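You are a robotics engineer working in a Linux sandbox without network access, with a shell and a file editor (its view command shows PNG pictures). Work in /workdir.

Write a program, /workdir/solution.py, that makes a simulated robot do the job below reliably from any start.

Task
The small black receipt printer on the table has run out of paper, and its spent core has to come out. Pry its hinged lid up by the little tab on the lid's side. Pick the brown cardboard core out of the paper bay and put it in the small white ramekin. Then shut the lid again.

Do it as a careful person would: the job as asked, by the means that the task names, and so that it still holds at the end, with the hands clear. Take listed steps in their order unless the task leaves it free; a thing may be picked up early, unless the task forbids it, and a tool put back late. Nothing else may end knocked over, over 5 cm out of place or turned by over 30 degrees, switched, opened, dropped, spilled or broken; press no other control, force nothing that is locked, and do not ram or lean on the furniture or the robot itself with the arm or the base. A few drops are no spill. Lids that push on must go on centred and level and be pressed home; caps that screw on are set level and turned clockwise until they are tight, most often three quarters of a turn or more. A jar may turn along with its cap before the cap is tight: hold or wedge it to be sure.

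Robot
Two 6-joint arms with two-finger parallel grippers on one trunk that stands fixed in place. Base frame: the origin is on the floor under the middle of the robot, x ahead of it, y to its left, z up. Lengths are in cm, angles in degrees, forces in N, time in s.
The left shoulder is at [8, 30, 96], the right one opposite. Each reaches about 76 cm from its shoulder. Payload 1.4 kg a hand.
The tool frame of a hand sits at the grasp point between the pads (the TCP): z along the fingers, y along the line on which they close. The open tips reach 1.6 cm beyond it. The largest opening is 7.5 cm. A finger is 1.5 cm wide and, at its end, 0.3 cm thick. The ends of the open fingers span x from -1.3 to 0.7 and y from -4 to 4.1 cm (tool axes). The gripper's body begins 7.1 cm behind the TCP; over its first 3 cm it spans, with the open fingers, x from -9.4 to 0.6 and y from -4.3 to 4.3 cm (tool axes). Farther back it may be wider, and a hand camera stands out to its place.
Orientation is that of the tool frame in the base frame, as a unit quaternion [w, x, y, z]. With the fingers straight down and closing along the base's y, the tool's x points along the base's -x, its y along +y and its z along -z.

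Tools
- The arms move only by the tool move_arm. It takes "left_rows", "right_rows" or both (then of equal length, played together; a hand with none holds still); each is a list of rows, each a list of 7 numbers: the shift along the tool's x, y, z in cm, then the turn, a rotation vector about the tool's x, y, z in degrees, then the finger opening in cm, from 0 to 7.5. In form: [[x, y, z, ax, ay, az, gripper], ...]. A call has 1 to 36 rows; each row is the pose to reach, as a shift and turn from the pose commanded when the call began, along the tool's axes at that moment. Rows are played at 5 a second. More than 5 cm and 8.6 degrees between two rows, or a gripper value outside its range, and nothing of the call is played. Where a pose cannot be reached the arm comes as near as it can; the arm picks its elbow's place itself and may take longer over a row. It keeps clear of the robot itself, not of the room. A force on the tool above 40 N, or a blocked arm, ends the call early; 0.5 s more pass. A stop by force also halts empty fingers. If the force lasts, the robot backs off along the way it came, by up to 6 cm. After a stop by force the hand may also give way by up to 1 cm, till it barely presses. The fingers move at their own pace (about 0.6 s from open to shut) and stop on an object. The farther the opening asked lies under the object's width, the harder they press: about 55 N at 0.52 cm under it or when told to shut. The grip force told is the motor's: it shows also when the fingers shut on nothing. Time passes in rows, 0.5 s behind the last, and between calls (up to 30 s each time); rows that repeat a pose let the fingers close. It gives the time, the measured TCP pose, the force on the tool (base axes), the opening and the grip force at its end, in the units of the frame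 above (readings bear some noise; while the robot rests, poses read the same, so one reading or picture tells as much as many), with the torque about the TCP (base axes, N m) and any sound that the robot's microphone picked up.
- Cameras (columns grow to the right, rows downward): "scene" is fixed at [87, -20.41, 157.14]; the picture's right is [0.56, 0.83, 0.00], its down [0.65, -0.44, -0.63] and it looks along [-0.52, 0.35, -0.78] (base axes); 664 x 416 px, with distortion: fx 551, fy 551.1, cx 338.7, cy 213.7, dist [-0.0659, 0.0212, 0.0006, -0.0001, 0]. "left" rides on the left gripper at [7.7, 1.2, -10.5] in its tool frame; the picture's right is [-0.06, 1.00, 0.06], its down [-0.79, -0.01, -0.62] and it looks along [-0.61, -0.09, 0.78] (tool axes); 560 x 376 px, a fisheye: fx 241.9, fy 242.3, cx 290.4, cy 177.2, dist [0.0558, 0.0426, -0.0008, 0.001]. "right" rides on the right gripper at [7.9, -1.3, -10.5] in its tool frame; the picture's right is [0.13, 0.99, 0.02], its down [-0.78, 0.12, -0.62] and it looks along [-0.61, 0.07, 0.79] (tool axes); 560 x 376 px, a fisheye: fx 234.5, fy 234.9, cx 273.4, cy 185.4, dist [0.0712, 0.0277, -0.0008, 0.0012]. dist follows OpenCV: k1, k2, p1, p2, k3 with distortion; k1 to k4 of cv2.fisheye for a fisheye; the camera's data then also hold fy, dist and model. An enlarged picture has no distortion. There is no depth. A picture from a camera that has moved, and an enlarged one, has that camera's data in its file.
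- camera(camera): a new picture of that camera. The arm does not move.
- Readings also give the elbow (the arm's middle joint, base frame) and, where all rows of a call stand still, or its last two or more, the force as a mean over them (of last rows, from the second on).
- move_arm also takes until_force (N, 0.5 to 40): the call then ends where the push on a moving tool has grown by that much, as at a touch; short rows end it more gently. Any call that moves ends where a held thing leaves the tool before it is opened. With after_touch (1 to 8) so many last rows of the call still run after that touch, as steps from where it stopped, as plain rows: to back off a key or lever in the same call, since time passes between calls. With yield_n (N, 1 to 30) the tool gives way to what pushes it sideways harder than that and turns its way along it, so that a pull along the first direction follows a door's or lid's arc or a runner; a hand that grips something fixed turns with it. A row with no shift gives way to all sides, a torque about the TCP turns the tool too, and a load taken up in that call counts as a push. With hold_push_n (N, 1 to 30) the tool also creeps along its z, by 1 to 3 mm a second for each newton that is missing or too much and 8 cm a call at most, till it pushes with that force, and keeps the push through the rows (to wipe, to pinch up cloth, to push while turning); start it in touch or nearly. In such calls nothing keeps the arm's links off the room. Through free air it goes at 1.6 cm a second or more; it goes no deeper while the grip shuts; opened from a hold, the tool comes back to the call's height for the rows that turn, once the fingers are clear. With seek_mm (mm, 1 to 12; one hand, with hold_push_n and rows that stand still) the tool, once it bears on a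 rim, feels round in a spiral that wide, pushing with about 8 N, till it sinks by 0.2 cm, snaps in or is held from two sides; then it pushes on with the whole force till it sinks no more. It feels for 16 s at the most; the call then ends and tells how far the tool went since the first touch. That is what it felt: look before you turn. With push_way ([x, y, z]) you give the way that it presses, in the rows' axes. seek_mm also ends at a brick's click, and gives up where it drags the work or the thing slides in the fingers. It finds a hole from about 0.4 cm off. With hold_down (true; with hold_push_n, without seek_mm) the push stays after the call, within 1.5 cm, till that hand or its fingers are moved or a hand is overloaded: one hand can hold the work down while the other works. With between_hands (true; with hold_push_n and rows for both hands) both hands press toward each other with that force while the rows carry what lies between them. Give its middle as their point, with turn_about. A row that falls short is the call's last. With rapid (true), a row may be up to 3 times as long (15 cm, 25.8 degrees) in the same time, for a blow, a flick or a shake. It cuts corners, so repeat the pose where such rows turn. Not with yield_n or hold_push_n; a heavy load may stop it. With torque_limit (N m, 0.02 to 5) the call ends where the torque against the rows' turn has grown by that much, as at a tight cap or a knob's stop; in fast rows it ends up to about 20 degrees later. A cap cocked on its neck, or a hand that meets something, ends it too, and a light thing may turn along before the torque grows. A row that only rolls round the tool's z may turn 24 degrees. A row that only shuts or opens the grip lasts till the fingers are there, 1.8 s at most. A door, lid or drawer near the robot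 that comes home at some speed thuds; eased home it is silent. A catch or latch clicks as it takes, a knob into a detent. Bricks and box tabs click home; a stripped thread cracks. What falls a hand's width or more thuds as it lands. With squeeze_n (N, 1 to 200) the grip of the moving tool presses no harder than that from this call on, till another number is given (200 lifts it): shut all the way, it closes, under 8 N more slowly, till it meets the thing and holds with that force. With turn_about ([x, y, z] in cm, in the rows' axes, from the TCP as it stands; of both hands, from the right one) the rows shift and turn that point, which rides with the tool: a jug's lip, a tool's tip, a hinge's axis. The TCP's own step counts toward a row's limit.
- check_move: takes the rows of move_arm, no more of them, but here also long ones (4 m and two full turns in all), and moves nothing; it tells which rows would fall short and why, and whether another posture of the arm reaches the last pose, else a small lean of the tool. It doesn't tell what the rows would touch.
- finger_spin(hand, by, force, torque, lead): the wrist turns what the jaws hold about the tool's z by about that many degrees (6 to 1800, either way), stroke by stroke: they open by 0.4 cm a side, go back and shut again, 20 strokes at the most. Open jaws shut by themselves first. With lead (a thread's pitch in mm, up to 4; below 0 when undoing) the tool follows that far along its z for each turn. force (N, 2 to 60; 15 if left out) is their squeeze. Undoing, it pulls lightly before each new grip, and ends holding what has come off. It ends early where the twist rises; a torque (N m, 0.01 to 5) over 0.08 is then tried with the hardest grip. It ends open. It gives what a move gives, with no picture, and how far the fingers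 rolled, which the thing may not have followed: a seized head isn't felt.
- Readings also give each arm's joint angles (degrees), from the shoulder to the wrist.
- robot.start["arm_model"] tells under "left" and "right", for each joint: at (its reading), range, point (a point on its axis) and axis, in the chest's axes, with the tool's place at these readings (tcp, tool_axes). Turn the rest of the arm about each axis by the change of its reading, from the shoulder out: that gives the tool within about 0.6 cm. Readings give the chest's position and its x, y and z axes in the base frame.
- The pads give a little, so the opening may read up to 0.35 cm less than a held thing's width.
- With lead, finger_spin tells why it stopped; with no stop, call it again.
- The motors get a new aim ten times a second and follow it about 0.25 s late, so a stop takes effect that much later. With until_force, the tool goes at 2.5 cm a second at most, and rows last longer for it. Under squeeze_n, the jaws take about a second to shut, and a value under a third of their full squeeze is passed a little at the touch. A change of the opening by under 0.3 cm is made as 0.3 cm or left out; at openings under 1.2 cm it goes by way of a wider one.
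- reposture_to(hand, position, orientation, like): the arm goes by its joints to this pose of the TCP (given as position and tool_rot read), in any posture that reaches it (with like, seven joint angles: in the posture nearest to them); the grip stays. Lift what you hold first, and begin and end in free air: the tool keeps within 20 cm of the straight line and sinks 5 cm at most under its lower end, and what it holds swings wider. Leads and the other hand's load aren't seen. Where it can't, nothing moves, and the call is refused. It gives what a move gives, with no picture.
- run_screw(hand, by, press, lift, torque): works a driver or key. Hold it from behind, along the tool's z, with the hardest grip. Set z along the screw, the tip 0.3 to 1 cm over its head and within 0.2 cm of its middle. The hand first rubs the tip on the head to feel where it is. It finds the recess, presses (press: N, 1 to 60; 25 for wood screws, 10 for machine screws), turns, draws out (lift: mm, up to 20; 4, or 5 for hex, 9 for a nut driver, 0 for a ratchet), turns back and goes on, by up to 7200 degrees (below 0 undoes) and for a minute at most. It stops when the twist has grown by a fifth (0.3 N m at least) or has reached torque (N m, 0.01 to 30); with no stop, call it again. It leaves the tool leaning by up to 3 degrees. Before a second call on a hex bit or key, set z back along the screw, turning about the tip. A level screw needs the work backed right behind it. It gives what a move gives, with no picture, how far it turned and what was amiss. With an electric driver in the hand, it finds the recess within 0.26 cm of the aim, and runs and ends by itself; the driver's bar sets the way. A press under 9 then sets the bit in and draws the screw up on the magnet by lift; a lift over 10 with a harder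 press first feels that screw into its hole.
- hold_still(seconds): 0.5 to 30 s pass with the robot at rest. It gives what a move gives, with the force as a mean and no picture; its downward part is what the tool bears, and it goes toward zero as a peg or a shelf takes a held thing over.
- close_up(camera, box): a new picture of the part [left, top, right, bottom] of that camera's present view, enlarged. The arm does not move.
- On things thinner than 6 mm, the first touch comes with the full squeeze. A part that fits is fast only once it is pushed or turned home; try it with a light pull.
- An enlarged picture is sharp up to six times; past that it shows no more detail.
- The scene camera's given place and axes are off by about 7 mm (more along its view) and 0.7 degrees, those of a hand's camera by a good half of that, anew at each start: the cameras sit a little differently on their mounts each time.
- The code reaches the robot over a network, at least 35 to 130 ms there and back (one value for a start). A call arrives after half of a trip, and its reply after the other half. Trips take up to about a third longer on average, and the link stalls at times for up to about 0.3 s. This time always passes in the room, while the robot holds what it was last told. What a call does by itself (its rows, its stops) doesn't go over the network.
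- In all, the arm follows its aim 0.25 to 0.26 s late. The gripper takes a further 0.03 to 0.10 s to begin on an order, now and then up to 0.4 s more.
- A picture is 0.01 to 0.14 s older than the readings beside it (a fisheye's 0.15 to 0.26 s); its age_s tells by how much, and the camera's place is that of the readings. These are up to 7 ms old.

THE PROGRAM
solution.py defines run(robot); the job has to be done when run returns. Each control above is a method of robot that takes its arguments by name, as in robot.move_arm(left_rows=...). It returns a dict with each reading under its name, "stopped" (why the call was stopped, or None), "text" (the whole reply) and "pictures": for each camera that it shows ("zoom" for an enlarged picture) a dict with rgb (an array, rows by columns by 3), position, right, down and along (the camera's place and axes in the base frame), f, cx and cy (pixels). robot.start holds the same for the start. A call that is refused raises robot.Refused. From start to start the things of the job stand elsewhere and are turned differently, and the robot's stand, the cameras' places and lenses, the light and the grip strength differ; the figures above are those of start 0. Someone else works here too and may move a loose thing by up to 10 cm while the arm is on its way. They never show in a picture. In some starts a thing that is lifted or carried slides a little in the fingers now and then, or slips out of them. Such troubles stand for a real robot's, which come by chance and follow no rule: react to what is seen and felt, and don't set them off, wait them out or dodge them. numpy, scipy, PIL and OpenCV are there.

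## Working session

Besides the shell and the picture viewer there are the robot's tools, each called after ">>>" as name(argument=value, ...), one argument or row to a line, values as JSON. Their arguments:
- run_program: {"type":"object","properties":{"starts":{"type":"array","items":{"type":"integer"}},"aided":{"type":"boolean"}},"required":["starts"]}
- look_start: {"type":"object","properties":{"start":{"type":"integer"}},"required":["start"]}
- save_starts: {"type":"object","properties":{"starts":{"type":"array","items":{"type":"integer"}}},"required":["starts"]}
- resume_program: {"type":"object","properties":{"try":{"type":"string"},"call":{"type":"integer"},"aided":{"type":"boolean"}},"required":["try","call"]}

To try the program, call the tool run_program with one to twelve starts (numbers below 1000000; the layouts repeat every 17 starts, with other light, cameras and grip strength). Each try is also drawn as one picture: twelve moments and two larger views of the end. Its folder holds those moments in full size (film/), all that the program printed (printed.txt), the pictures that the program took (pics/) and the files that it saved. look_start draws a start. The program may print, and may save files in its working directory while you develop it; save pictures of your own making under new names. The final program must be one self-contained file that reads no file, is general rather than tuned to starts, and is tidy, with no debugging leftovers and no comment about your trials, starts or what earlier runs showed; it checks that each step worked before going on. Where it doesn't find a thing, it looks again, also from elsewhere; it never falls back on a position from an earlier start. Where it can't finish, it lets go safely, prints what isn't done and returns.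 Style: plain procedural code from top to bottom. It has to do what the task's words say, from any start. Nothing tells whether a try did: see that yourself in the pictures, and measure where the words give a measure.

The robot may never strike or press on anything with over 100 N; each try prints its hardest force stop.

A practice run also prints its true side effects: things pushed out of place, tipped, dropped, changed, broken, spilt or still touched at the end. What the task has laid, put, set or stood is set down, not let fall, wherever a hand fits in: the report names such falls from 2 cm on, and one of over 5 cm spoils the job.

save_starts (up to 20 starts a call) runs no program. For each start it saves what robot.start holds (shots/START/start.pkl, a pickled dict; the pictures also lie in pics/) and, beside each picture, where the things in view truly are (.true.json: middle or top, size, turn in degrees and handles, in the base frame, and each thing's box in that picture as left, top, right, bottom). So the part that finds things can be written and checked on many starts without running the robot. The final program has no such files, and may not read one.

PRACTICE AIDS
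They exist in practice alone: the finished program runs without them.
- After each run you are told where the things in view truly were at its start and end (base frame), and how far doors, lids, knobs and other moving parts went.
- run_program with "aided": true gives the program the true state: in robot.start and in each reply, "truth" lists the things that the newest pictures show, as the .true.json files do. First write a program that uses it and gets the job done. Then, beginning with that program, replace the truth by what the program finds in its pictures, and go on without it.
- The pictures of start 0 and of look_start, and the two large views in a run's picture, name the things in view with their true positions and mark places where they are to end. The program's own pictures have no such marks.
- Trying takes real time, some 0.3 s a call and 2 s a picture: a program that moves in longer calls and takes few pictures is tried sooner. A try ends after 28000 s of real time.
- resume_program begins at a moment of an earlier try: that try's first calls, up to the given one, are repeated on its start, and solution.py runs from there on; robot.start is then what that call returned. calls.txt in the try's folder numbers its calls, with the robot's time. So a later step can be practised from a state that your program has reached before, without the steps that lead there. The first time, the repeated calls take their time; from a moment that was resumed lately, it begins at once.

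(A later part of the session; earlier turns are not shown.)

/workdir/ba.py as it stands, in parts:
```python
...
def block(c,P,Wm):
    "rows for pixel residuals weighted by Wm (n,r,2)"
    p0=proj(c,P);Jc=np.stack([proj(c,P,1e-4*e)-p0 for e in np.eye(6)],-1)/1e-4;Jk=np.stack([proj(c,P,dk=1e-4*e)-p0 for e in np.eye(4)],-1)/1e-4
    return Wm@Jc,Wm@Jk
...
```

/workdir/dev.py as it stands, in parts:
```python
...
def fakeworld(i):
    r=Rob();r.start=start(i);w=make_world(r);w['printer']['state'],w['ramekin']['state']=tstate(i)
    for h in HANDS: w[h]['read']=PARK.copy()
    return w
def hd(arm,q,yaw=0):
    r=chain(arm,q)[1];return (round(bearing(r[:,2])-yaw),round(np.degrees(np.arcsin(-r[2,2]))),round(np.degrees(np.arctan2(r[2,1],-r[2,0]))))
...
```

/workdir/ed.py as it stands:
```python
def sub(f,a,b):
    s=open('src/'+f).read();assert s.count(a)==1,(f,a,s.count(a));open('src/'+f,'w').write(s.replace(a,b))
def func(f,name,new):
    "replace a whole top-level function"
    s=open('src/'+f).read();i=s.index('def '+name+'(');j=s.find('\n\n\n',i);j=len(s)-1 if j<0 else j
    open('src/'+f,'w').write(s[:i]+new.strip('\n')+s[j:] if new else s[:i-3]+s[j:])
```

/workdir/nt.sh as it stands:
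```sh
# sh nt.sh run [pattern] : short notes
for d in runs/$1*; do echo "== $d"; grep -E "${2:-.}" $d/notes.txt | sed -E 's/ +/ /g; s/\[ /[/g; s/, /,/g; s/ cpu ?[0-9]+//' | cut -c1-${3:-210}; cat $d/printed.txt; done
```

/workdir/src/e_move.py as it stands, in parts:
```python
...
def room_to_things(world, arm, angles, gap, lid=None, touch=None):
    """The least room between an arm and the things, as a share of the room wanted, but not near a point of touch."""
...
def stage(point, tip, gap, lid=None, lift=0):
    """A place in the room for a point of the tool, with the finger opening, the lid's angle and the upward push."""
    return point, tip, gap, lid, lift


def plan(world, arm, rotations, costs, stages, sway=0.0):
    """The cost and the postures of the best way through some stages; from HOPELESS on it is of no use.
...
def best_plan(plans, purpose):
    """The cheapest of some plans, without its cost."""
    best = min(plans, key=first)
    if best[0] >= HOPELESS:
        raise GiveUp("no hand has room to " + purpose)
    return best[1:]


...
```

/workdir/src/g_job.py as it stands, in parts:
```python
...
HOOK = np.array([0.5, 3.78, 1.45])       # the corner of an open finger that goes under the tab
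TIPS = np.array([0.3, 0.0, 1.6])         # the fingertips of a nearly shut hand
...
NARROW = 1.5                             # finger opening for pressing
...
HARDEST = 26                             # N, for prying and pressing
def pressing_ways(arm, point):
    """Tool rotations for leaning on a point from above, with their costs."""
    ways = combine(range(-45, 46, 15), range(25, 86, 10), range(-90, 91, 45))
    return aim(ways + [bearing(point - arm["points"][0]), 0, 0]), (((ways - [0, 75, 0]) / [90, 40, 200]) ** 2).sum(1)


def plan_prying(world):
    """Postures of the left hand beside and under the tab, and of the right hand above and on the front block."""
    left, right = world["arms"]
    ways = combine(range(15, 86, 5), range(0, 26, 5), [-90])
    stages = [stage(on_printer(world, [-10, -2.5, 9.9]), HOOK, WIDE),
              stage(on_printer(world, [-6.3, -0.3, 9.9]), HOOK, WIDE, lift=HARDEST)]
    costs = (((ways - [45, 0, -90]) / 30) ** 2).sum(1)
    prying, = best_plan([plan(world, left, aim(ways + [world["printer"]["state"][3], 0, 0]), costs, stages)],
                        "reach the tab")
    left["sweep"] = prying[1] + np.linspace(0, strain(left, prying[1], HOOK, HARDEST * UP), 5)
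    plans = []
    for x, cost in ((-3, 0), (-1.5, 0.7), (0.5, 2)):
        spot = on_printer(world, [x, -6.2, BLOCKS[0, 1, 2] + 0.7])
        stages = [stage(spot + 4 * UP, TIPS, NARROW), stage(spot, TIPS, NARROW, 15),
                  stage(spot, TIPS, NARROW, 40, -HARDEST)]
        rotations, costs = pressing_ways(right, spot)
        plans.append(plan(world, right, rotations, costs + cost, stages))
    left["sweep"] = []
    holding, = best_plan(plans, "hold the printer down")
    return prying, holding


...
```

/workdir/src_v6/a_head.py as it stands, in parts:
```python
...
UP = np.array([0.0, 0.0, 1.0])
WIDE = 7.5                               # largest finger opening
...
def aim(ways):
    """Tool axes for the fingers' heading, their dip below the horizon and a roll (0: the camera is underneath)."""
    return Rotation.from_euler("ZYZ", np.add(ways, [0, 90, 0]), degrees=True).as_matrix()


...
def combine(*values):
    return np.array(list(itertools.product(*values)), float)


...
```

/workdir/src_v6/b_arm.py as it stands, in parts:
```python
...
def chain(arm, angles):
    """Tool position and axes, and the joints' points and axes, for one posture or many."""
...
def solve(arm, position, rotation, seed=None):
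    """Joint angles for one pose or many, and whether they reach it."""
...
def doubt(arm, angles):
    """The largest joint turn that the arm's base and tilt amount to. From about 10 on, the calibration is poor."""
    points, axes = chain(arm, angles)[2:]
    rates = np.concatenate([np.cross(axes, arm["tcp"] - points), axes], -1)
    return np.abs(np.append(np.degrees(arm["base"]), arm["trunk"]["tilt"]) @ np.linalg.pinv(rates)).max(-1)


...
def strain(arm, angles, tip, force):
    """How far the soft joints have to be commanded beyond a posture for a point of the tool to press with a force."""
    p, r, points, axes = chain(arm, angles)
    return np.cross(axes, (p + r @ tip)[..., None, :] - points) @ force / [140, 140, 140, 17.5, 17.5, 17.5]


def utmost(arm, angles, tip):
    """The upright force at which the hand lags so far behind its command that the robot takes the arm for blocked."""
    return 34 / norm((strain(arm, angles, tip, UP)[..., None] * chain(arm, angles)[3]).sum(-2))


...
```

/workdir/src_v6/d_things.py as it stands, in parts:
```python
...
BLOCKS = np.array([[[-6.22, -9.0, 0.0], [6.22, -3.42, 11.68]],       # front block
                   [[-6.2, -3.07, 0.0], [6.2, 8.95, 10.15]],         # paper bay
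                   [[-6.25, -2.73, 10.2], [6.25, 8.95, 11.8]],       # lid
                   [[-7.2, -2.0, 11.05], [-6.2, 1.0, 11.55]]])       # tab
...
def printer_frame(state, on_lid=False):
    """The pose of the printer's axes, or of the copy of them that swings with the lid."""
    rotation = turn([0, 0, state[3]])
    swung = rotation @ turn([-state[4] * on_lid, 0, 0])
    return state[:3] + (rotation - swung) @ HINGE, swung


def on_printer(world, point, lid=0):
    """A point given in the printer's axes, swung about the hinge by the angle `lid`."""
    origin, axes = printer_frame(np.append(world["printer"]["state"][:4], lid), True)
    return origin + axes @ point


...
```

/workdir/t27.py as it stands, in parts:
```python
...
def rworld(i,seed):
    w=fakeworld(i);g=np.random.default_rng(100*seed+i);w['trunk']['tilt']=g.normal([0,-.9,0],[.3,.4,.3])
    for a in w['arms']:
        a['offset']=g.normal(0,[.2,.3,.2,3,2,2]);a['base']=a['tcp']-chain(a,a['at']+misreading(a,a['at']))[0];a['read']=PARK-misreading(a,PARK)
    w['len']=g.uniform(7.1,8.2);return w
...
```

```bash
cd /workdir && export OMP_NUM_THREADS=1 OPENBLAS_NUM_THREADS=1; cat > t60.py <<'E'
from t27 import *
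def comp(a,q,tip,ax):
    p,r,P,A=chain(a,q);J=np.cross(A,p+r@tip-P)@ax
    return J.T@np.diag(np.radians(1/np.array([140,140,140,17.5,17.5,17.5])))@J
def desc(w,q,tip):
    a=w['left'];o,ax=printer_frame(w['printer']['state']);C=comp(a,q,tip,ax)
    p,r=chain(a,q+np.linspace(0,strain(a,q,tip,18*UP),3))[:2];P=(p+r@tip-o)@ax
    return '%s q%s mid %s end %s Cxx %.2f Cxz %.2f Czz %.2f ratio %.2f utmost %.0f'%(hd(a,q,w['printer']['state'][3]),q.round(),(P[1]-P[0]).round(1),(P[2]-P[0]).round(1),C[0,0],C[0,2],C[2,2],C[0,2]/C[0,0],utmost(a,q,tip))
if __name__=='__main__':
  for i in range(17):
    w=fakeworld(i);p,h=plan_prying(w);print(i,desc(w,p[1],HOOK))
  for i in (0,11):
    w=fakeworld(i);a=w['left']
    for h in (-70,-60,-45,-30,-15,15,30,45,60):
        tip=HOOK*[1,np.sign(h),1];R=aim([h+w['printer']['state'][3],0,-90*np.sign(h)]);P=on_printer(w,[-6.3,-.3,9.9])
        q,ok=solve(a,P-R@tip,R);print(i,ok,desc(w,q,tip),'room %.1f'%room_to_things(w,a,q,WIDE,None,P))
E
python3 t60.py | sed 's/  */ /g'
```

```text
0 (35, 25, -90) q[ 26. 37. 113. -35. 100. 95.] mid [ 3.6 1.3 10.4] end [ 4.6 1.5 21.6] Cxx 0.40 Cxz 0.53 Czz 1.09 ratio 1.32 utmost 17
1 (25, 10, -90) q[ 21. 57. 90. -43. 44. 80.] mid [0.9 1.4 7.3] end [ 1.5 1.6 14.7] Cxx 0.35 Cxz 0.13 Czz 0.80 ratio 0.37 utmost 25
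2 (20, 0, -90) q[ 22. 74. 65. -49. 39. 90.] mid [0.5 1.1 7.9] end [ 0.5 0.9 15.9] Cxx 0.38 Cxz 0.08 Czz 0.87 ratio 0.21 utmost 25
3 (55, 0, -90) q[ 18. 84. 47. -40. 31. 90.] mid [-0.4 1.1 7.4] end [-0.3 1.2 14.8] Cxx 0.69 Cxz -0.07 Czz 0.81 ratio -0.10 utmost 29
4 (20, 5, -90) q[ 19. 70. 69. -42. 41. 84.] mid [0.8 1.2 8. ] end [ 1. 1.1 16.1] Cxx 0.37 Cxz 0.11 Czz 0.88 ratio 0.31 utmost 25
5 (30, 10, -90) q[ 10. 54. 96. -46. 45. 80.] mid [0.8 1.5 7.1] end [ 1.3 1.7 14.3] Cxx 0.37 Cxz 0.11 Czz 0.78 ratio 0.30 utmost 25
6 (25, 5, -90) q[ 20. 65. 78. -45. 42. 84.] mid [0.7 1.2 7.7] end [ 0.9 1.2 15.4] Cxx 0.39 Cxz 0.09 Czz 0.85 ratio 0.24 utmost 25
7 (55, 0, -90) q[ 13. 76. 63. -48. 28. 90.] mid [-0.5 1.1 6.5] end [-0.6 1.4 13. ] Cxx 0.64 Cxz -0.08 Czz 0.71 ratio -0.12 utmost 32
8 (35, 10, -90) q[ 13. 53. 97. -45. 43. 79.] mid [0.7 1.5 6.9] end [ 1.1 1.7 13.9] Cxx 0.42 Cxz 0.08 Czz 0.76 ratio 0.20 utmost 26
9 (25, 5, -90) q[ 19. 67. 77. -46. 40. 84.] mid [0.6 1.3 7.5] end [ 0.9 1.4 15.1] Cxx 0.39 Cxz 0.09 Czz 0.83 ratio 0.23 utmost 26
10 (35, 10, -90) q[ 14. 55. 93. -44. 45. 80.] mid [0.7 1.5 7.3] end [ 1.2 1.8 14.6] Cxx 0.43 Cxz 0.09 Czz 0.80 ratio 0.21 utmost 25
11 (35, 25, -90) q[ 25. 36. 112. -33. 100. 95.] mid [ 3.5 1.3 10.5] end [ 4.5 1.4 21.8] Cxx 0.40 Cxz 0.52 Czz 1.10 ratio 1.32 utmost 17
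12 (25, 5, -90) q[ 19. 63. 80. -45. 39. 84.] mid [0.6 1.2 7.4] end [ 0.8 1.1 14.7] Cxx 0.39 Cxz 0.08 Czz 0.81 ratio 0.21 utmost 26
13 (30, 10, -90) q[ 17. 55. 90. -40. 42. 79.] mid [0.7 1.3 7.1] end [ 1.2 1.5 14.1] Cxx 0.40 Cxz 0.09 Czz 0.78 ratio 0.24 utmost 26
14 (25, 10, -90) q[ 14. 55. 93. -42. 41. 78.] mid [0.8 1.3 6.8] end [ 1.3 1.5 13.7] Cxx 0.35 Cxz 0.11 Czz 0.75 ratio 0.32 utmost 27
15 (25, 5, -90) q[ 23. 64. 82. -48. 42. 84.] mid [0.7 1.3 7.6] end [ 1. 1.3 15.2] Cxx 0.37 Cxz 0.10 Czz 0.83 ratio 0.27 utmost 25
16 (25, 10, -90) q[ 19. 54. 98. -48. 46. 80.] mid [1. 1.4 7.2] end [ 1.6 1.7 14.4] Cxx 0.33 Cxz 0.14 Czz 0.78 ratio 0.43 utmost 25
0 False (-40, -7, -55) q[ 10. 117. 24. -87. 12. 90.] mid [1.8 1.6 4.7] end [2.9 2.9 9.7] Cxx 0.25 Cxz 0.23 Czz 0.50 ratio 0.91 utmost 48 room -16.8
0 False (-41, -6, -20) q[ 10. 117. 24. -87. 10. 55.] mid [2.1 1.6 4.7] end [3.7 2.9 9.8] Cxx 0.29 Cxz 0.27 Czz 0.51 ratio 0.93 utmost 45 room -14.6
0 False (-40, 0, 90) q[ 10. 62. 94. -66. 10. -90.] mid [1.2 1. 6.9] end [ 1.5 1.3 13.9] Cxx 0.19 Cxz 0.19 Czz 0.74 ratio 0.96 utmost 19 room 0.7
0 True (-30, 0, 90) q[ 13. 57. 107. -74. 23. -90.] mid [1.2 1. 8. ] end [ 1. 0.9 16.1] Cxx 0.16 Cxz 0.21 Czz 0.87 ratio 1.34 utmost 17 room 3.5
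0 True (-15, 0, 90) q[ 18. 54. 116. -80. 43. -90.] mid [1.1 0.8 9.9] end [-0. 0.2 19.6] Cxx 0.15 Cxz 0.24 Czz 1.08 ratio 1.65 utmost 16 room 3.0
0 True (15, 0, -90) q[ 18. 54. 116. -80. 73. 90.] mid [1.1 0.5 9.8] end [ 0. -0.3 19.4] Cxx 0.15 Cxz 0.24 Czz 1.08 ratio 1.65 utmost 18 room 3.1
0 True (30, 0, -90) q[ 25. 53. 121. -84. 95. 90.] mid [ 1. 0.3 11.1] end [-0.8 -0.7 21.8] Cxx 0.19 Cxz 0.28 Czz 1.22 ratio 1.48 utmost 16 room 3.5
0 True (45, 0, -90) q[ 32. 53. 121. -84. 117. 90.] mid [ 1.1 0.2 11.1] end [-0.8 -0.5 21.8] Cxx 0.26 Cxz 0.29 Czz 1.22 ratio 1.11 utmost 15 room 3.1
0 True (60, 0, -90) q[ 38. 54. 116. -80. 138. 90.] mid [1.4 0.2 9.8] end [ 0.2 -0.2 19.4] Cxx 0.36 Cxz 0.29 Czz 1.07 ratio 0.80 utmost 16 room 2.7
11 False (-40, -7, -56) q[ 8. 117. 24. -87. 12. 91.] mid [1.7 1.6 4.7] end [2.9 2.9 9.7] Cxx 0.25 Cxz 0.22 Czz 0.50 ratio 0.90 utmost 48 room -18.4
11 False (-41, -6, -22) q[ 9. 117. 24. -87. 10. 58.] mid [2.1 1.6 4.7] end [3.7 2.9 9.8] Cxx 0.28 Cxz 0.26 Czz 0.50 ratio 0.93 utmost 46 room -16.8
11 False (-40, 0, 90) q[ 9. 61. 94. -65. 10. -90.] mid [1.2 1. 6.9] end [ 1.4 1.2 14. ] Cxx 0.19 Cxz 0.18 Czz 0.75 ratio 0.95 utmost 19 room 0.7
11 True (-30, 0, 90) q[ 12. 56. 107. -73. 23. -90.] mid [1.2 0.9 8.1] end [ 0.9 0.8 16.2] Cxx 0.15 Cxz 0.21 Czz 0.88 ratio 1.33 utmost 17 room 3.5
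11 True (-15, 0, 90) q[ 17. 53. 116. -79. 43. -90.] mid [ 1. 0.8 10. ] end [-0.1 0.2 19.8] Cxx 0.14 Cxz 0.24 Czz 1.09 ratio 1.65 utmost 16 room 3.0
11 True (15, 0, -90) q[ 17. 53. 116. -79. 73. 90.] mid [1. 0.5 9.9] end [-0.1 -0.4 19.5] Cxx 0.14 Cxz 0.24 Czz 1.08 ratio 1.65 utmost 18 room 3.1
11 True (30, 0, -90) q[ 24. 51. 121. -82. 95. 90.] mid [ 1. 0.3 11.2] end [-0.9 -0.8 21.9] Cxx 0.18 Cxz 0.27 Czz 1.23 ratio 1.48 utmost 16 room 3.5
11 True (45, 0, -90) q[ 31. 51. 121. -82. 117. 90.] mid [ 1.1 0.2 11.2] end [-0.9 -0.6 21.9] Cxx 0.26 Cxz 0.29 Czz 1.22 ratio 1.10 utmost 15 room 3.3
11 True (60, 0, -90) q[ 37. 53. 116. -79. 138. 90.] mid [1.3 0.2 9.8] end [ 0.1 -0.2 19.5] Cxx 0.35 Cxz 0.28 Czz 1.07 ratio 0.80 utmost 16 room 2.7
```

```bash
cd /workdir && export OMP_NUM_THREADS=1 OPENBLAS_NUM_THREADS=1; cat > t61.py <<'E'
from t60 import *
def hold(world,q,tip):
    left,right=world['arms']
    left["sweep"] = q + np.linspace(0, strain(left, q, tip, HARDEST * UP), 5)
    plans = []
    for x, cost in ((-3, 0), (-1.5, 0.7), (0.5, 2)):
        spot = on_printer(world, [x, -6.2, BLOCKS[0, 1, 2] + 0.7])
        stages = [stage(spot + 4 * UP, TIPS, NARROW), stage(spot, TIPS, NARROW, 15),
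                  stage(spot, TIPS, NARROW, 40, -HARDEST)]
        rotations, costs = pressing_ways(right, spot)
        plans.append(plan(world, right, rotations, costs + cost, stages)[0])
    left["sweep"] = []
    return np.round(plans,1)
i=int(sys.argv[1]);w=fakeworld(i);a=w['left']
for h in (-35,-30,-25,-20,-10,5,15,35,50,60,70,80,85):
  for d in (0,5,10,15,20,25):
    tip=HOOK*[1,np.sign(h),1];R=aim([[h+w['printer']['state'][3],d,-90*np.sign(h)]]);P=on_printer(w,[-6.3,-.3,9.9])
    c,q=plan(w,a,R,0,[stage(P,tip,WIDE,lift=HARDEST)])
    if c<100: print(i,'%.1f'%c,desc(w,q[0],tip),'room %.1f'%room_to_things(w,a,q[0],WIDE,None,P),hold(w,q[0],tip),flush=True)
E
python3 t61.py 0 | sed 's/  */ /g'
```

```text
0 7.8 (-35, 5, 90) q[ 13. 53. 103. -50. 18. -105.] mid [1.6 0.7 7.5] end [ 1.9 0.5 15.1] Cxx 0.19 Cxz 0.24 Czz 0.82 ratio 1.25 utmost 18 room 3.4 [0.4 1. 2.1]
0 8.0 (-30, 5, 90) q[ 14. 52. 108. -57. 24. -101.] mid [1.6 0.8 8.1] end [ 1.8 0.6 16.4] Cxx 0.18 Cxz 0.26 Czz 0.88 ratio 1.43 utmost 17 room 3.3 [0.5 1. 2.1]
0 2.6 (-25, 10, 90) q[ 16. 47. 110. -48. 32. -106.] mid [2.1 0.9 8.9] end [ 2.5 0.6 18. ] Cxx 0.21 Cxz 0.33 Czz 0.96 ratio 1.58 utmost 17 room 3.0 [1. 1. 2.3]
0 8.1 (-20, 10, 90) q[ 17. 46. 114. -53. 39. -103.] mid [2.2 1. 9.5] end [ 2.3 0.7 19.2] Cxx 0.21 Cxz 0.35 Czz 1.02 ratio 1.67 utmost 16 room 2.8 [1. 1.1 2.3]
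0 8.0 (-20, 15, 90) q[ 18. 43. 112. -41. 41. -108.] mid [2.6 1. 9.5] end [ 3.3 0.8 19.4] Cxx 0.25 Cxz 0.40 Czz 1.01 ratio 1.58 utmost 16 room 2.7 [1.5 1.5 2.3]
0 7.7 (-10, 15, 90) q[ 22. 42. 116. -49. 53. -102.] mid [ 2.7 1.2 10.5] end [ 2.9 1. 21.3] Cxx 0.27 Cxz 0.43 Czz 1.11 ratio 1.62 utmost 16 room 2.3 [1.4 1.4 2.3]
0 2.3 (-10, 20, 90) q[ 22. 39. 114. -38. 55. -105.] mid [ 3.2 1.3 10.3] end [ 3.9 1.3 21.2] Cxx 0.32 Cxz 0.48 Czz 1.08 ratio 1.50 utmost 16 room 2.1 [2. 1.8 2.3]
0 7.8 (-10, 25, 90) q[ 23. 38. 110. -28. 57. -108.] mid [ 3.6 1.4 10. ] end [ 4.8 1.7 20.8] Cxx 0.38 Cxz 0.51 Czz 1.05 ratio 1.37 utmost 17 room 1.9 [3.7 2.3 2.6]
0 7.7 (5, 10, -90) q[ 15. 49. 110. -57. 61. 84.] mid [1.9 0.8 8.6] end [ 2.2 0.4 17.3] Cxx 0.19 Cxz 0.30 Czz 0.93 ratio 1.55 utmost 21 room 2.6 [0.3 1. 2.1]
0 0.9 (5, 15, -90) q[ 16. 46. 108. -47. 62. 82.] mid [2.3 0.8 8.5] end [ 3. 0.6 17.3] Cxx 0.23 Cxz 0.34 Czz 0.92 ratio 1.50 utmost 21 room 2.4 [0.4 1. 2.1]
0 0.6 (5, 20, -90) q[ 16. 44. 105. -36. 63. 79.] mid [2.6 0.8 8.4] end [ 3.6 0.7 17.2] Cxx 0.26 Cxz 0.37 Czz 0.90 ratio 1.42 utmost 21 room 2.2 [0.5 1. 2.2]
0 0.6 (5, 25, -90) q[ 17. 43. 101. -26. 65. 77.] mid [2.9 0.9 8.3] end [ 4.2 0.8 16.9] Cxx 0.31 Cxz 0.40 Czz 0.88 ratio 1.31 utmost 22 room 2.0 [0.5 1.1 2.3]
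0 7.5 (15, 15, -90) q[ 19. 44. 114. -52. 74. 86.] mid [2.5 0.9 9.7] end [ 2.9 0.6 19.6] Cxx 0.24 Cxz 0.39 Czz 1.04 ratio 1.64 utmost 18 room 2.6 [0.4 1. 2.1]
0 1.0 (15, 20, -90) q[ 19. 42. 111. -42. 75. 84.] mid [2.9 1. 9.5] end [ 3.8 0.8 19.4] Cxx 0.28 Cxz 0.43 Czz 1.01 ratio 1.53 utmost 19 room 2.4 [0.6 1. 2.1]
0 0.8 (15, 25, -90) q[ 19. 40. 107. -31. 76. 83.] mid [3.2 1.1 9.2] end [ 4.5 1. 19. ] Cxx 0.32 Cxz 0.46 Czz 0.97 ratio 1.41 utmost 19 room 2.2 [0.6 1. 2.3]
0 2.0 (35, 20, -90) q[ 26. 39. 116. -45. 101. 94.] mid [ 3.2 1.1 10.8] end [ 3.7 1.1 22.2] Cxx 0.35 Cxz 0.50 Czz 1.14 ratio 1.40 utmost 16 room 2.6 [1.1 1.4 2.4]
0 1.2 (35, 25, -90) q[ 26. 37. 113. -35. 100. 95.] mid [ 3.6 1.3 10.4] end [ 4.6 1.5 21.6] Cxx 0.40 Cxz 0.53 Czz 1.09 ratio 1.32 utmost 17 room 2.3 [1.1 1.6 2.4]
0 8.4 (50, 15, -90) q[ 33. 41. 118. -51. 122. 100.] mid [ 2.8 1. 10.7] end [ 2.7 1.1 21.9] Cxx 0.40 Cxz 0.46 Czz 1.14 ratio 1.16 utmost 16 room 2.2 [3.6 2.6 2.9]
0 1.9 (50, 20, -90) q[ 32. 39. 115. -41. 120. 102.] mid [ 3.2 1.2 10.5] end [ 3.7 1.6 21.7] Cxx 0.44 Cxz 0.50 Czz 1.11 ratio 1.14 utmost 16 room 1.9 [3.2 3. 2.9]
0 2.2 (50, 25, -90) q[ 32. 37. 111. -30. 118. 105.] mid [ 3.6 1.4 10.3] end [ 4.7 2. 21.3] Cxx 0.48 Cxz 0.53 Czz 1.07 ratio 1.11 utmost 17 room 1.6 [3.2 2.9 3.3]
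0 2.5 (60, 15, -90) q[ 37. 42. 114. -45. 135. 105.] mid [2.7 1.1 9.9] end [ 2.9 1.5 20.2] Cxx 0.45 Cxz 0.43 Czz 1.05 ratio 0.95 utmost 16 room 1.9 [6.1 6.1 5. ]
0 8.3 (60, 20, -90) q[ 36. 40. 111. -33. 133. 109.] mid [3.1 1.3 9.8] end [ 3.8 2. 20.1] Cxx 0.49 Cxz 0.47 Czz 1.03 ratio 0.96 utmost 16 room 1.5 [11.7 6.1 5.1]
0 7.8 (70, 10, -90) q[ 41. 47. 109. -47. 149. 107.] mid [2.1 0.8 8.8] end [ 2.2 1.4 17.7] Cxx 0.47 Cxz 0.34 Czz 0.94 ratio 0.73 utmost 17 room 1.9 [333.2 23.9 7.7]
```

```bash
cd /workdir && export OMP_NUM_THREADS=1 OPENBLAS_NUM_THREADS=1; sed -i 's/^for h in .*/for h in (-35,-30,-25,-20,-15,-10,-5,0):/; s/for d in (0,5,10,15,20,25)/for d in (-5,0,5,10)/; s/tip=HOOK\*\[1,np.sign(h),1\]/tip=HOOK/; s/-90\*np.sign(h)/-90/; s/P=on_printer(w,\[-6.3,/P=on_printer(w,[-6.3+h\/60,/' t61.py; (python3 t61.py 0 > o1.txt & python3 t61.py 11 > o2.txt; wait); cat o1.txt o2.txt | sed 's/  */ /g'
```

```text
0 1.4 (-35, 0, -90) q[ 9. 73. 70. -52. 14. 90.] mid [0.8 0.7 4.5] end [1.4 1.1 9.1] Cxx 0.31 Cxz 0.11 Czz 0.50 ratio 0.36 utmost 49 room 0.8 [0.1 0.8 2.1]
0 7.0 (-30, -5, -90) q[ 9. 76. 72. -74. 19. 105.] mid [1.2 1. 5. ] end [ 1.9 1.7 10.3] Cxx 0.27 Cxz 0.16 Czz 0.54 ratio 0.58 utmost 41 room 1.1 [0.2 0.8 2.1]
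0 0.6 (-30, 0, -90) q[ 9. 69. 77. -56. 19. 90.] mid [0.9 0.7 4.8] end [1.4 1.1 9.7] Cxx 0.28 Cxz 0.12 Czz 0.53 ratio 0.44 utmost 43 room 1.1 [0.2 0.8 2.1]
0 6.6 (-30, 5, -90) q[ 9. 65. 77. -37. 20. 76.] mid [0.7 0.4 5. ] end [0.9 0.4 9.8] Cxx 0.27 Cxz 0.10 Czz 0.55 ratio 0.37 utmost 41 room 1.1 [0.3 0.8 2.1]
0 0.2 (-25, 0, -90) q[ 9. 67. 83. -60. 24. 90.] mid [1. 0.8 5.2] end [ 1.5 1.1 10.4] Cxx 0.26 Cxz 0.14 Czz 0.57 ratio 0.53 utmost 37 room 1.4 [0.3 0.8 2.1]
0 0.5 (-25, 5, -90) q[ 9. 62. 83. -44. 25. 79.] mid [0.9 0.5 5.3] end [ 1.2 0.6 10.5] Cxx 0.26 Cxz 0.13 Czz 0.58 ratio 0.50 utmost 36 room 1.4 [0.3 0.8 2.1]
0 0.9 (-25, 10, -90) q[ 10. 59. 82. -28. 27. 70.] mid [0.9 0.2 5.5] end [ 1.1 0.1 10.9] Cxx 0.25 Cxz 0.13 Czz 0.61 ratio 0.54 utmost 35 room 1.4 [0.3 0.9 2.1]
0 1.0 (-20, 0, -90) q[ 10. 64. 89. -63. 30. 90.] mid [1. 0.8 5.6] end [ 1.5 1. 11.3] Cxx 0.23 Cxz 0.15 Czz 0.61 ratio 0.64 utmost 33 room 1.6 [0.3 0.8 2.1]
0 0.0 (-20, 5, -90) q[ 10. 60. 89. -49. 30. 81.] mid [1. 0.6 5.7] end [ 1.5 0.7 11.3] Cxx 0.24 Cxz 0.15 Czz 0.63 ratio 0.65 utmost 32 room 1.7 [0.3 0.8 2.1]
0 0.1 (-20, 10, -90) q[ 10. 57. 88. -36. 32. 74.] mid [1.1 0.4 5.8] end [ 1.6 0.3 11.6] Cxx 0.24 Cxz 0.17 Czz 0.65 ratio 0.69 utmost 32 room 1.7 [0.3 1. 2.1]
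0 7.2 (-15, 0, -90) q[ 10. 62. 94. -66. 35. 90.] mid [1.1 0.8 6.1] end [ 1.4 0.9 12.2] Cxx 0.21 Cxz 0.16 Czz 0.67 ratio 0.77 utmost 29 room 1.9 [0.3 0.8 2.1]
0 0.2 (-15, 5, -90) q[ 11. 58. 94. -54. 36. 83.] mid [1.2 0.6 6.1] end [ 1.6 0.7 12.3] Cxx 0.22 Cxz 0.17 Czz 0.68 ratio 0.81 utmost 29 room 1.9 [0.3 0.8 2.1]
0 -0.0 (-15, 10, -90) q[ 11. 55. 93. -41. 37. 77.] mid [1.3 0.5 6.3] end [ 1.9 0.4 12.5] Cxx 0.23 Cxz 0.19 Czz 0.69 ratio 0.86 utmost 29 room 1.9 [0.3 1. 2.1]
0 0.9 (-10, 5, -90) q[ 11. 56. 99. -58. 42. 84.] mid [1.3 0.7 6.7] end [ 1.7 0.7 13.4] Cxx 0.20 Cxz 0.20 Czz 0.73 ratio 0.99 utmost 26 room 2.2 [0.3 0.8 2.1]
0 0.0 (-10, 10, -90) q[ 12. 53. 98. -46. 43. 79.] mid [1.5 0.6 6.8] end [ 2.1 0.5 13.6] Cxx 0.21 Cxz 0.22 Czz 0.74 ratio 1.04 utmost 26 room 2.2 [0.3 1. 2.1]
0 7.4 (-5, 5, -90) q[ 12. 55. 103. -61. 48. 85.] mid [1.4 0.7 7.3] end [ 1.7 0.6 14.6] Cxx 0.18 Cxz 0.22 Czz 0.80 ratio 1.19 utmost 24 room 2.4 [0.3 0.8 2.1]
0 0.5 (-5, 10, -90) q[ 13. 52. 102. -50. 49. 81.] mid [1.7 0.7 7.4] end [ 2.2 0.5 14.8] Cxx 0.20 Cxz 0.25 Czz 0.80 ratio 1.22 utmost 24 room 2.4 [0.3 1. 2.1]
0 1.5 (0, 10, -90) q[ 14. 50. 106. -54. 55. 83.] mid [1.8 0.7 8. ] end [ 2.3 0.5 16. ] Cxx 0.20 Cxz 0.28 Czz 0.87 ratio 1.40 utmost 22 room 2.6 [0.3 1. 2.1]
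11 1.4 (-35, 0, -90) q[ 8. 71. 69. -51. 14. 90.] mid [0.8 0.7 4.6] end [1.3 1. 9.2] Cxx 0.31 Cxz 0.11 Czz 0.50 ratio 0.35 utmost 49 room 0.8 [0.3 1. 2.3]
11 6.8 (-30, -5, -90) q[ 8. 75. 73. -73. 19. 105.] mid [1.1 1. 5.1] end [ 1.8 1.6 10.4] Cxx 0.27 Cxz 0.15 Czz 0.54 ratio 0.56 utmost 41 room 1.1 [0.3 1. 2.3]
11 0.6 (-30, 0, -90) q[ 8. 68. 76. -55. 19. 90.] mid [0.9 0.7 4.9] end [1.3 1. 9.8] Cxx 0.28 Cxz 0.12 Czz 0.53 ratio 0.42 utmost 42 room 1.1 [0.3 1. 2.3]
11 6.6 (-30, 5, -90) q[ 8. 64. 77. -35. 20. 76.] mid [0.6 0.3 5. ] end [0.8 0.3 9.9] Cxx 0.27 Cxz 0.10 Czz 0.56 ratio 0.35 utmost 40 room 1.1 [0.3 1. 2.3]
11 0.2 (-25, 0, -90) q[ 8. 66. 83. -58. 24. 90.] mid [0.9 0.7 5.2] end [ 1.4 1. 10.5] Cxx 0.26 Cxz 0.13 Czz 0.57 ratio 0.51 utmost 37 room 1.4 [0.3 1. 2.3]
11 0.5 (-25, 5, -90) q[ 8. 61. 83. -42. 25. 79.] mid [0.8 0.4 5.3] end [ 1.1 0.5 10.6] Cxx 0.25 Cxz 0.12 Czz 0.59 ratio 0.49 utmost 36 room 1.4 [0.3 1. 2.3]
11 0.9 (-25, 10, -90) q[ 9. 58. 81. -27. 27. 70.] mid [0.8 0.2 5.6] end [ 1. 0. 11.] Cxx 0.25 Cxz 0.13 Czz 0.62 ratio 0.52 utmost 35 room 1.4 [0.3 1. 2.3]
11 0.8 (-20, 0, -90) q[ 8. 63. 89. -62. 29. 90.] mid [1. 0.7 5.6] end [ 1.4 1. 11.3] Cxx 0.23 Cxz 0.14 Czz 0.62 ratio 0.62 utmost 33 room 1.6 [0.3 1. 2.3]
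11 0.0 (-20, 5, -90) q[ 9. 59. 89. -48. 30. 81.] mid [1. 0.5 5.7] end [ 1.4 0.6 11.4] Cxx 0.23 Cxz 0.15 Czz 0.63 ratio 0.63 utmost 32 room 1.7 [0.3 1. 2.3]
11 0.1 (-20, 10, -90) q[ 9. 56. 87. -34. 32. 74.] mid [1.1 0.4 5.9] end [ 1.5 0.2 11.7] Cxx 0.24 Cxz 0.16 Czz 0.65 ratio 0.68 utmost 32 room 1.7 [0.3 1. 2.3]
11 6.8 (-15, 0, -90) q[ 9. 61. 94. -65. 35. 90.] mid [1. 0.7 6.1] end [ 1.3 0.9 12.3] Cxx 0.20 Cxz 0.15 Czz 0.67 ratio 0.76 utmost 29 room 1.9 [0.3 1. 2.3]
11 0.1 (-15, 5, -90) q[ 9. 57. 94. -52. 36. 83.] mid [1.1 0.6 6.2] end [ 1.5 0.6 12.4] Cxx 0.21 Cxz 0.17 Czz 0.68 ratio 0.80 utmost 29 room 1.9 [0.3 1. 2.3]
11 0.0 (-15, 10, -90) q[ 10. 54. 93. -40. 37. 77.] mid [1.3 0.5 6.3] end [ 1.8 0.4 12.6] Cxx 0.22 Cxz 0.19 Czz 0.70 ratio 0.85 utmost 29 room 1.9 [0.3 1. 2.3]
11 0.7 (-10, 5, -90) q[ 10. 55. 99. -56. 42. 84.] mid [1.3 0.6 6.7] end [ 1.6 0.6 13.5] Cxx 0.20 Cxz 0.19 Czz 0.74 ratio 0.98 utmost 26 room 2.2 [0.3 1. 2.3]
11 0.0 (-10, 10, -90) q[ 11. 52. 98. -45. 43. 79.] mid [1.5 0.6 6.8] end [ 2. 0.4 13.7] Cxx 0.21 Cxz 0.22 Czz 0.75 ratio 1.03 utmost 26 room 2.2 [0.3 1. 2.3]
11 7.0 (-5, 5, -90) q[ 11. 54. 103. -60. 48. 85.] mid [1.4 0.7 7.3] end [ 1.6 0.5 14.7] Cxx 0.18 Cxz 0.21 Czz 0.80 ratio 1.18 utmost 24 room 2.4 [0.3 1. 2.3]
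11 0.4 (-5, 10, -90) q[ 12. 50. 102. -49. 49. 81.] mid [1.6 0.6 7.4] end [ 2.1 0.5 14.9] Cxx 0.20 Cxz 0.24 Czz 0.81 ratio 1.22 utmost 24 room 2.4 [0.3 1. 2.3]
11 1.2 (0, 10, -90) q[ 13. 49. 106. -52. 55. 83.] mid [1.8 0.7 8. ] end [ 2.1 0.4 16.1] Cxx 0.19 Cxz 0.27 Czz 0.87 ratio 1.40 utmost 22 room 2.6 [0.4 1. 2.3]
```

```bash
cd /workdir && export OMP_NUM_THREADS=1 OPENBLAS_NUM_THREADS=1; python3 - <<'E'
from ed import *
sub('g_job.py','''    """Postures of the left hand beside and under the tab, and of the right hand above and on the front block."""
    left, right = world["arms"]
    ways = combine(range(15, 86, 5), range(0, 26, 5), [-90])
    stages = [stage(on_printer(world, [-10, -2.5, 9.9]), HOOK, WIDE),
              stage(on_printer(world, [-6.3, -0.3, 9.9]), HOOK, WIDE, lift=HARDEST)]
    costs = (((ways - [45, 0, -90]) / 30) ** 2).sum(1)
    prying, = best_plan([plan(world, left, aim(ways + [world["printer"]["state"][3], 0, 0]), costs, stages)],
                        "reach the tab")
''','''    """Postures of the left hand beside and under the tab, and of the right hand above and on the front block.

    When the catch gives, the strained arm springs up; in the posture chosen, it does not spring against the lid's side.
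    """
    left, right = world["arms"]
    origin, axes = printer_frame(world["printer"]["state"])
    ways = combine(range(-35, 86, 5), range(0, 26, 5), [-90])
    rotations = axes @ aim(ways)
    under = origin + ([-6.3, -0.3, 9.9] + np.minimum(ways[:, :1] - [0, 20, 0], 0) * [0.017, 0.015, 0]) @ axes.T
    angles = solve(left, under - rotations @ HOOK, rotations)[0]
    p, r = chain(left, angles + strain(left, angles, HOOK, HARDEST / 2 * UP))[:2]
    costs = (((ways - [45, 0, -90]) / 40) ** 2).sum(1) + ((p + r @ HOOK - under) @ axes[:, 0]) ** 2
    stages = [stage(on_printer(world, [-10, -2.5, 9.9]), HOOK, WIDE), stage(under, HOOK, WIDE, lift=HARDEST)]
    prying, = best_plan([plan(world, left, rotations, costs, stages)], "reach the tab")
''')
E
cat > t62.py <<'E'
from t60 import *
for seed in map(int,sys.argv[1:]):
  for i in range(17) if seed<3 else (0,11):
    w=rworld(i,seed);p,h=plan_prying(w);print(i,'%.0f'%w['left']['offset'][3],desc(w,p[1],HOOK),'room %.1f doubt %.0f'%(room_to_things(w,w['left'],p[1],WIDE,None,on_printer(w,[-6.3,-.3,9.9])),doubt(w['left'],p[1])))
E
(python3 t62.py 1 > o1.txt & python3 t62.py 3 4 5 6 7 > o2.txt; wait); cat o1.txt o2.txt | sed 's/  */ /g; s/Cxx.*ratio//'
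```

```text
0 2 (-20, 5, -90) q[ 10. 58. 94. -51. 31. 81.] mid [1. 0.6 5.5] end [ 1.5 0.7 11. ]  0.65 utmost 33 room 2.5 doubt 4
1 5 (15, 5, -90) q[ 20. 61. 89. -49. 32. 83.] mid [0.6 1.1 5.9] end [ 0.8 1.3 11.9]  0.26 utmost 31 room 2.9 doubt 8
2 -0 (20, 0, -90) q[ 21. 73. 68. -51. 38. 90.] mid [0.5 1.1 7.6] end [ 0.5 1.1 15.3]  0.20 utmost 26 room 2.9 doubt 3
3 -2 (60, 5, -90) q[ 19. 79. 52. -32. 37. 85.] mid [-0.2 1.2 8. ] end [ 0. 1.2 15.9]  -0.07 utmost 26 room 2.6 doubt 6
4 7 (15, 5, -90) q[ 20. 67. 75. -44. 37. 84.] mid [0.7 1.1 7.2] end [ 1. 1.1 14.4]  0.33 utmost 27 room 2.9 doubt 11
5 0 (20, 5, -90) q[ 8. 61. 88. -49. 32. 82.] mid [0.5 1.1 5.9] end [ 0.7 1.5 11.8]  0.19 utmost 31 room 3.1 doubt 1
6 3 (20, 5, -90) q[ 20. 65. 77. -44. 36. 84.] mid [0.6 1.1 7. ] end [ 0.9 1.2 14.1]  0.24 utmost 28 room 3.1 doubt 5
7 -2 (60, 10, -90) q[ 14. 68. 67. -26. 35. 76.] mid [-0.2 1.2 7.1] end [ 0.1 1.4 14.1]  -0.06 utmost 28 room 2.2 doubt 3
8 -6 (30, 5, -90) q[ 12. 63. 85. -50. 36. 85.] mid [0.4 1.3 6.5] end [ 0.7 1.5 13.1]  0.12 utmost 29 room 3.3 doubt 8
9 -1 (20, 0, -90) q[ 18. 74. 69. -54. 34. 91.] mid [0.4 1.3 7. ] end [ 0.5 1.5 14. ]  0.16 utmost 28 room 3.2 doubt 1
10 2 (25, 5, -90) q[ 12. 61. 87. -48. 32. 82.] mid [0.4 1.2 6. ] end [ 0.6 1.5 12. ]  0.13 utmost 31 room 3.2 doubt 3
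11 1 (-20, 5, -90) q[ 9. 58. 93. -50. 30. 82.] mid [1. 0.6 5.5] end [ 1.4 0.6 11. ]  0.63 utmost 33 room 2.5 doubt 3
12 -3 (20, 0, -90) q[ 18. 72. 69. -50. 33. 90.] mid [0.3 1.1 6.9] end [ 0.4 1.2 13.9]  0.13 utmost 29 room 3.2 doubt 4
13 7 (25, 10, -90) q[ 16. 52. 97. -42. 36. 77.] mid [0.7 1.2 6.1] end [ 1.1 1.4 12.1]  0.25 utmost 29 room 3.0 doubt 12
14 -1 (20, 5, -90) q[ 13. 62. 87. -49. 34. 83.] mid [0.5 1.2 6.3] end [ 0.8 1.4 12.6]  0.22 utmost 29 room 3.1 doubt 2
15 0 (15, 0, -90) q[ 21. 74. 68. -52. 31. 92.] mid [0.4 1.2 6.6] end [ 0.5 1.4 13.3]  0.17 utmost 30 room 3.1 doubt 2
16 1 (15, 5, -90) q[ 18. 61. 91. -52. 34. 83.] mid [0.6 1.2 6. ] end [ 1. 1.5 12. ]  0.31 utmost 30 room 2.9 doubt 3
0 -3 (-20, 5, -90) q[ 11. 63. 85. -47. 31. 82.] mid [1.1 0.6 5.9] end [ 1.4 0.7 11.9]  0.66 utmost 32 room 2.5 doubt 5
11 4 (-20, 5, -90) q[ 10. 56. 96. -52. 32. 82.] mid [1. 0.5 5.6] end [ 1.4 0.6 11.2]  0.67 utmost 32 room 2.5 doubt 5
0 2 (-20, 5, -90) q[ 12. 59. 92. -50. 31. 82.] mid [1. 0.6 5.7] end [ 1.4 0.6 11.4]  0.66 utmost 32 room 2.5 doubt 2
11 -1 (-20, 5, -90) q[ 11. 60. 89. -48. 32. 82.] mid [1.1 0.5 5.9] end [ 1.4 0.6 11.9]  0.68 utmost 31 room 2.5 doubt 2
0 -3 (-20, 5, -90) q[ 10. 63. 85. -48. 30. 82.] mid [1. 0.6 5.8] end [ 1.5 0.7 11.7]  0.64 utmost 32 room 2.5 doubt 6
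11 6 (-20, 5, -90) q[ 10. 55. 98. -52. 31. 82.] mid [1. 0.5 5.5] end [ 1.4 0.6 10.9]  0.64 utmost 32 room 2.5 doubt 8
0 -0 (-15, 5, -90) q[ 10. 58. 95. -54. 35. 83.] mid [1.1 0.6 6.1] end [ 1.6 0.7 12.2]  0.79 utmost 29 room 2.8 doubt 1
11 -3 (-20, 5, -90) q[ 10. 61. 86. -47. 31. 82.] mid [1. 0.5 5.9] end [ 1.4 0.6 11.8]  0.65 utmost 32 room 2.5 doubt 4
0 -0 (-20, 5, -90) q[ 10. 60. 91. -50. 30. 82.] mid [1. 0.6 5.6] end [ 1.5 0.7 11.1]  0.64 utmost 33 room 2.5 doubt 1
11 -3 (-15, 5, -90) q[ 9. 59. 92. -51. 36. 83.] mid [1.1 0.6 6.3] end [ 1.5 0.6 12.5]  0.79 utmost 29 room 2.8 doubt 4
```

```bash
cd /workdir && python3 - <<'E'
from ed import *
sub('g_job.py','''    under = origin + ([-6.3, -0.3, 9.9] + np.minimum(ways[:, :1] - [0, 20, 0], 0) * [0.017, 0.015, 0]) @ axes.T
''','''    other_corner = np.minimum(ways[:, :1], 0) * [0.017, 0.03, 0]       # leads when the finger points to the front
    under = origin + ([-6.3, -0.3, 9.9] + other_corner) @ axes.T
''')
E
tail -12 runs/026_start520/notes.txt | cut -c1-420; sh nt.sh 026_start521 'moved|printer' 130;  sh nt.sh 026_start519 'take|set|rest|core' 200
```

```text
180.5 c96 v28 cpu 26 rest [-0.38 -0.06 -0.24] | P[57.4, -5.3, 80.6] -95.0 L95.0 R[64.1, 11.7, 76.8] C[63.3, 11.7, 79.0] 3
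205.5 c105 v30 cpu 27 printer 0.19 [ 57.72  -5.41  74.65 -95.73  93.06] | P[57.4, -5.3, 80.6] -95.0 L95.0 R[64.1, 11.7, 76.8] C[63.1, 11.8, 78.9] 0
205.5 c105 v30 cpu 28 ramekin [0.5  0.56] [64.18 11.6  74.67 -0.    0.    4.15  3.85] | P[57.4, -5.3, 80.6] -95.0 L95.0 R[64.1, 11.7, 76.8] C[63.1, 11.8, 78.9] 0
205.5 c105 v30 cpu 28 core [-0.02  0.36] [63.12 11.72 75.17 -0.   -0.04  7.63  1.08] | P[57.4, -5.3, 80.6] -95.0 L95.0 R[64.1, 11.7, 76.8] C[63.1, 11.8, 78.9] 0
205.5 c105 v30 cpu 29 shut right [17.59 52.58 58.34  4.88 89.23 -0.12] [23.84 46.28 67.55 32.08 92.9   4.68] [9.05 7.78 7.22 6.65 6.18 5.88 5.82 6.09] | P[57.4, -5.3, 80.6] -95.0 L95.0 R[64.1, 11.7, 76.8] C[63.1, 11.8, 78.9] 0
211.9 c107 v31 cpu 29 moved? 0.54 0.42 [0. 0. 0.] | P[57.4, -5.3, 80.6] -95.0 L95.0 R[64.1, 11.7, 76.8] C[63.1, 11.8, 78.9] 0
219.5 c110 v31 cpu 29 down 4 [-0.95 -2.64 12.15] | P[57.4, -5.3, 80.6] -95.0 L2.0 R[64.1, 11.7, 76.8] C[63.1, 11.8, 78.9] 0
221.4 c111 v31 cpu 29 !! stopped in row 7 (right hand): the force on the tool passed its limit at 40 N (the readings are from after the stop); the commanded pose is now the measured one ['heard: click'] | P[57.4, -5.3, 80.6] -95.0 L-0.0 R[64.1, 11.7, 76.8] C[63.1, 11.8, 78.9] 0
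221.4 c111 v31 cpu 29 down 20.00 [-0.82 -2.74 11.91] | P[57.4, -5.3, 80.6] -95.0 L-0.0 R[64.1, 11.7, 76.8] C[63.1, 11.8, 78.9] 0
241.1 c122 v33 cpu 30 printer 0.44 [ 57.39  -5.34  74.65 -94.97   0.22] | P[57.4, -5.3, 80.6] -95.0 L-0.0 R[64.1, 11.7, 76.8] C[63.1, 11.8, 78.9] 0
241.1 c122 v33 cpu 31 ramekin [0.09 0.09] [64.18 11.6  74.67 -0.    0.    4.15  3.85] | P[57.4, -5.3, 80.6] -95.0 L-0.0 R[64.1, 11.7, 76.8] C[63.1, 11.8, 78.9] 0
241.1 c122 v33 cpu 31 end [-0.03 -0.06  0.2  -1.49  0.29 -2.31] [-0.06 -0.17 -0.28 -3.17 -0.06 -2.78] | P[57.4, -5.3, 80.6] -95.0 L-0.0 R[64.1, 11.7, 76.8] C[63.1, 11.8, 78.9] 0
== runs/026_start521
 40.2 c34 v16 printer 0.34 [61.68 -0.77 75.28 -48.65 0.42] | P[61.8,-0.8,81.4] -49.0 L-0.0 R[48.2,8.0,77.5] CNone None
 59.4 c38 v18 moved? 0.26 0.15 [0. 0. 0.] | P[61.8,-0.8,81.4] -49.0 L-0.0 R[48.2,8.0,77.5] CNone None
100.7 c61 v20 printer 0.41 [63.05 -1.47 75.57 -55. 45.5 ] | P[62.9,-1.7,81.4] -55.0 L46.4 R[48.2,8.0,77.5] C[65.4,0.0,80.2] 0
106.8 c63 v21 moved? 0.30 0.40 [-4. -2.5 0. ] | P[62.9,-1.7,81.4] -55.0 L46.4 R[48.2,8.0,77.5] C[65.4,0.0,80.2] 0
125.0 c70 v23 printer 0.44 [63.07 -1.56 75.56 -54.62 45.8 ] | P[62.9,-1.7,81.4] -55.0 L46.4 R[48.2,8.0,77.5] C[65.4,0.0,80.2] 0
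131.4 c72 v24 moved? 0.28 0.41 [-4. -2.5 0. ] | P[62.9,-1.7,81.4] -55.0 L46.4 R[48.2,8.0,77.5] C[65.4,0.0,80.2] 0
155.5 c81 v26 printer 0.48 [63.15 -1.51 75.55 -54.33 86.79] | P[62.9,-1.7,81.4] -55.0 L91.9 R[48.2,8.0,77.5] C[65.4,0.0,80.2] 0
173.3 c87 v28 printer 0.39 [63.14 -1.59 75.55 -54.83 90.22] | P[62.9,-1.7,81.4] -55.0 L91.9 R[48.2,8.0,77.5] C[65.4,0.0,80.2] 0
205.5 c101 v31 moved? 0.37 0.08 [-0.5 0. 0. ] | P[62.8,-1.8,81.4] -55.0 L92.0 R[48.2,8.0,77.5] C[47.4,7.2,84.9] 1
232.7 c113 v33 printer 0.30 [63.09 -1.5 75.55 -55.53 93.14] | P[62.8,-1.8,81.4] -55.0 L92.0 R[48.2,8.0,77.5] C[48.0,7.8,79.6] 0
237.9 c115 v34 moved? 0.24 0.30 [-3.5 -3. 0. ] | P[62.8,-1.8,81.4] -55.0 L92.0 R[48.2,8.0,77.5] C[48.0,7.8,79.6] 0
269.9 c128 v36 printer 0.37 [62.89 -1.62 75.54 -55.08 0.43] | P[62.8,-1.8,81.4] -55.0 L-0.0 R[48.2,8.0,77.5] C[48.0,7.8,79.6] 0
Done: the core is in the ramekin and the lid is shut.
== runs/026_start519
 64.9 c39 v18 settle left 0.20 [0.02 0.1 0.17] | P[57.7,-11.8,79.9] -94.0 L-0.0 R[65.1,9.5,76.1] C[60.7,-12.0,78.9] 0
 66.5 c40 v18 settle right 0.14 [-0.11 -0.07 -0.06] | P[57.7,-11.8,79.9] -94.0 L-0.0 R[65.1,9.5,76.1] C[60.7,-12.0,78.9] 0
110.8 c62 v21 settle left 0.22 [0. 0.12 0.18] | P[57.7,-11.8,79.9] -94.0 L39.0 R[65.1,9.5,76.1] C[60.7,-12.0,78.9] 0
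154.0 c78 v25 core [0.51 0.01] [60.88 -11.95 75.01 -0.09 -0.04 7.71 1.08] | P[57.7,-11.8,79.9] -94.0 L91.7 R[65.1,9.5,76.1] C[60.7,-12.0,78.9] 0
154.0 c78 v25 take right 40 2.30 [21.75 53.1 73.98 16.25 106.68 21.34] [2.48 2.52 2.43] | P[57.7,-11.8,79.9] -94.0 L91.7 R[65.1,9.5,76.1] C[60.7,-12.0,78.9] 0
174.9 c80 v25 settle right 0.20 [0.02 0.06 0.18] | P[57.7,-11.8,79.9] -94.0 L91.7 R[65.1,9.5,76.1] C[60.7,-12.0,78.9] 0
174.9 c81 v26 offset 0.28 [-0.09 -0. -0.18] | P[57.7,-11.8,79.9] -94.0 L91.7 R[65.1,9.5,76.1] C[60.7,-12.0,78.9] 0
178.4 c83 v26 settle right 0.18 [-0.12 0.05 0.12] | P[57.7,-11.8,79.9] -94.0 L91.7 R[65.1,9.5,76.1] C[60.7,-12.0,78.9] 0
190.3 c87 v26 settle right 0.22 [0.12 -0.11 0.14] | P[57.7,-11.8,79.9] -94.0 L91.9 R[65.1,9.5,76.1] C[65.0,9.1,84.4] 20
193.1 c91 v28 settle right 0.34 [0.03 -0.03 0.33] | P[57.7,-11.8,79.9] -94.0 L91.9 R[65.1,9.5,76.1] C[65.5,9.5,79.1] 20
193.1 c91 v28 set [0.03 -0.03 0.34] | P[57.7,-11.8,79.9] -94.0 L91.9 R[65.1,9.5,76.1] C[65.5,9.5,79.1] 20
194.1 c92 v28 rest [-0.29 -0.27 -0.27] | P[57.7,-11.8,79.9] -94.0 L91.9 R[65.1,9.5,76.1] C[65.2,9.3,78.5] 18
217.9 c101 v30 core [-0.06 -0.01] [63.97 12.31 74.52 -0.02 0.04 7.81 1.04] | P[57.7,-11.8,79.9] -94.0 L91.9 R[65.1,9.5,76.1] C[63.8,8.3,78.0] 44
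237.4 c107 v32 core [-0.06 -0.05 0.01 0.47 0.07 0.09 0. -0.08 0. -0.03 -0.03] [66. 10.02 75.24 -4.15 -3.4 5.53 1.08] | P[57.7,-11.8,79.9] -94.0 L91.9 R[65.1,9.5,76.1] C[63.8,8.3,78.0] 44
Done: the core is in the ramekin and the lid is shut.
```

```bash
cd /workdir && export OMP_NUM_THREADS=1 OPENBLAS_NUM_THREADS=1; python3 t62.py 3 | cut -c1-100; sh mk.sh src/x_dev.py; python3 -c "print([(n,n%17) for n in (510,544,555,561,572,546,548,550,556,557,558,560)])"
```

```text
0 -3 (-20, 5, -90) q[ 11.  63.  85. -47.  31.  82.] mid [1.1 0.6 5.9] end [ 1.4  0.7 11.9] Cxx 0.23 
11 4 (-20, 5, -90) q[ 10.  56.  96. -52.  32.  82.] mid [1.  0.5 5.6] end [ 1.4  0.6 11.2] Cxx 0.23 
[(510, 0), (544, 0), (555, 11), (561, 0), (572, 11), (546, 2), (548, 4), (550, 6), (556, 12), (557, 13), (558, 14), (560, 16)]
```

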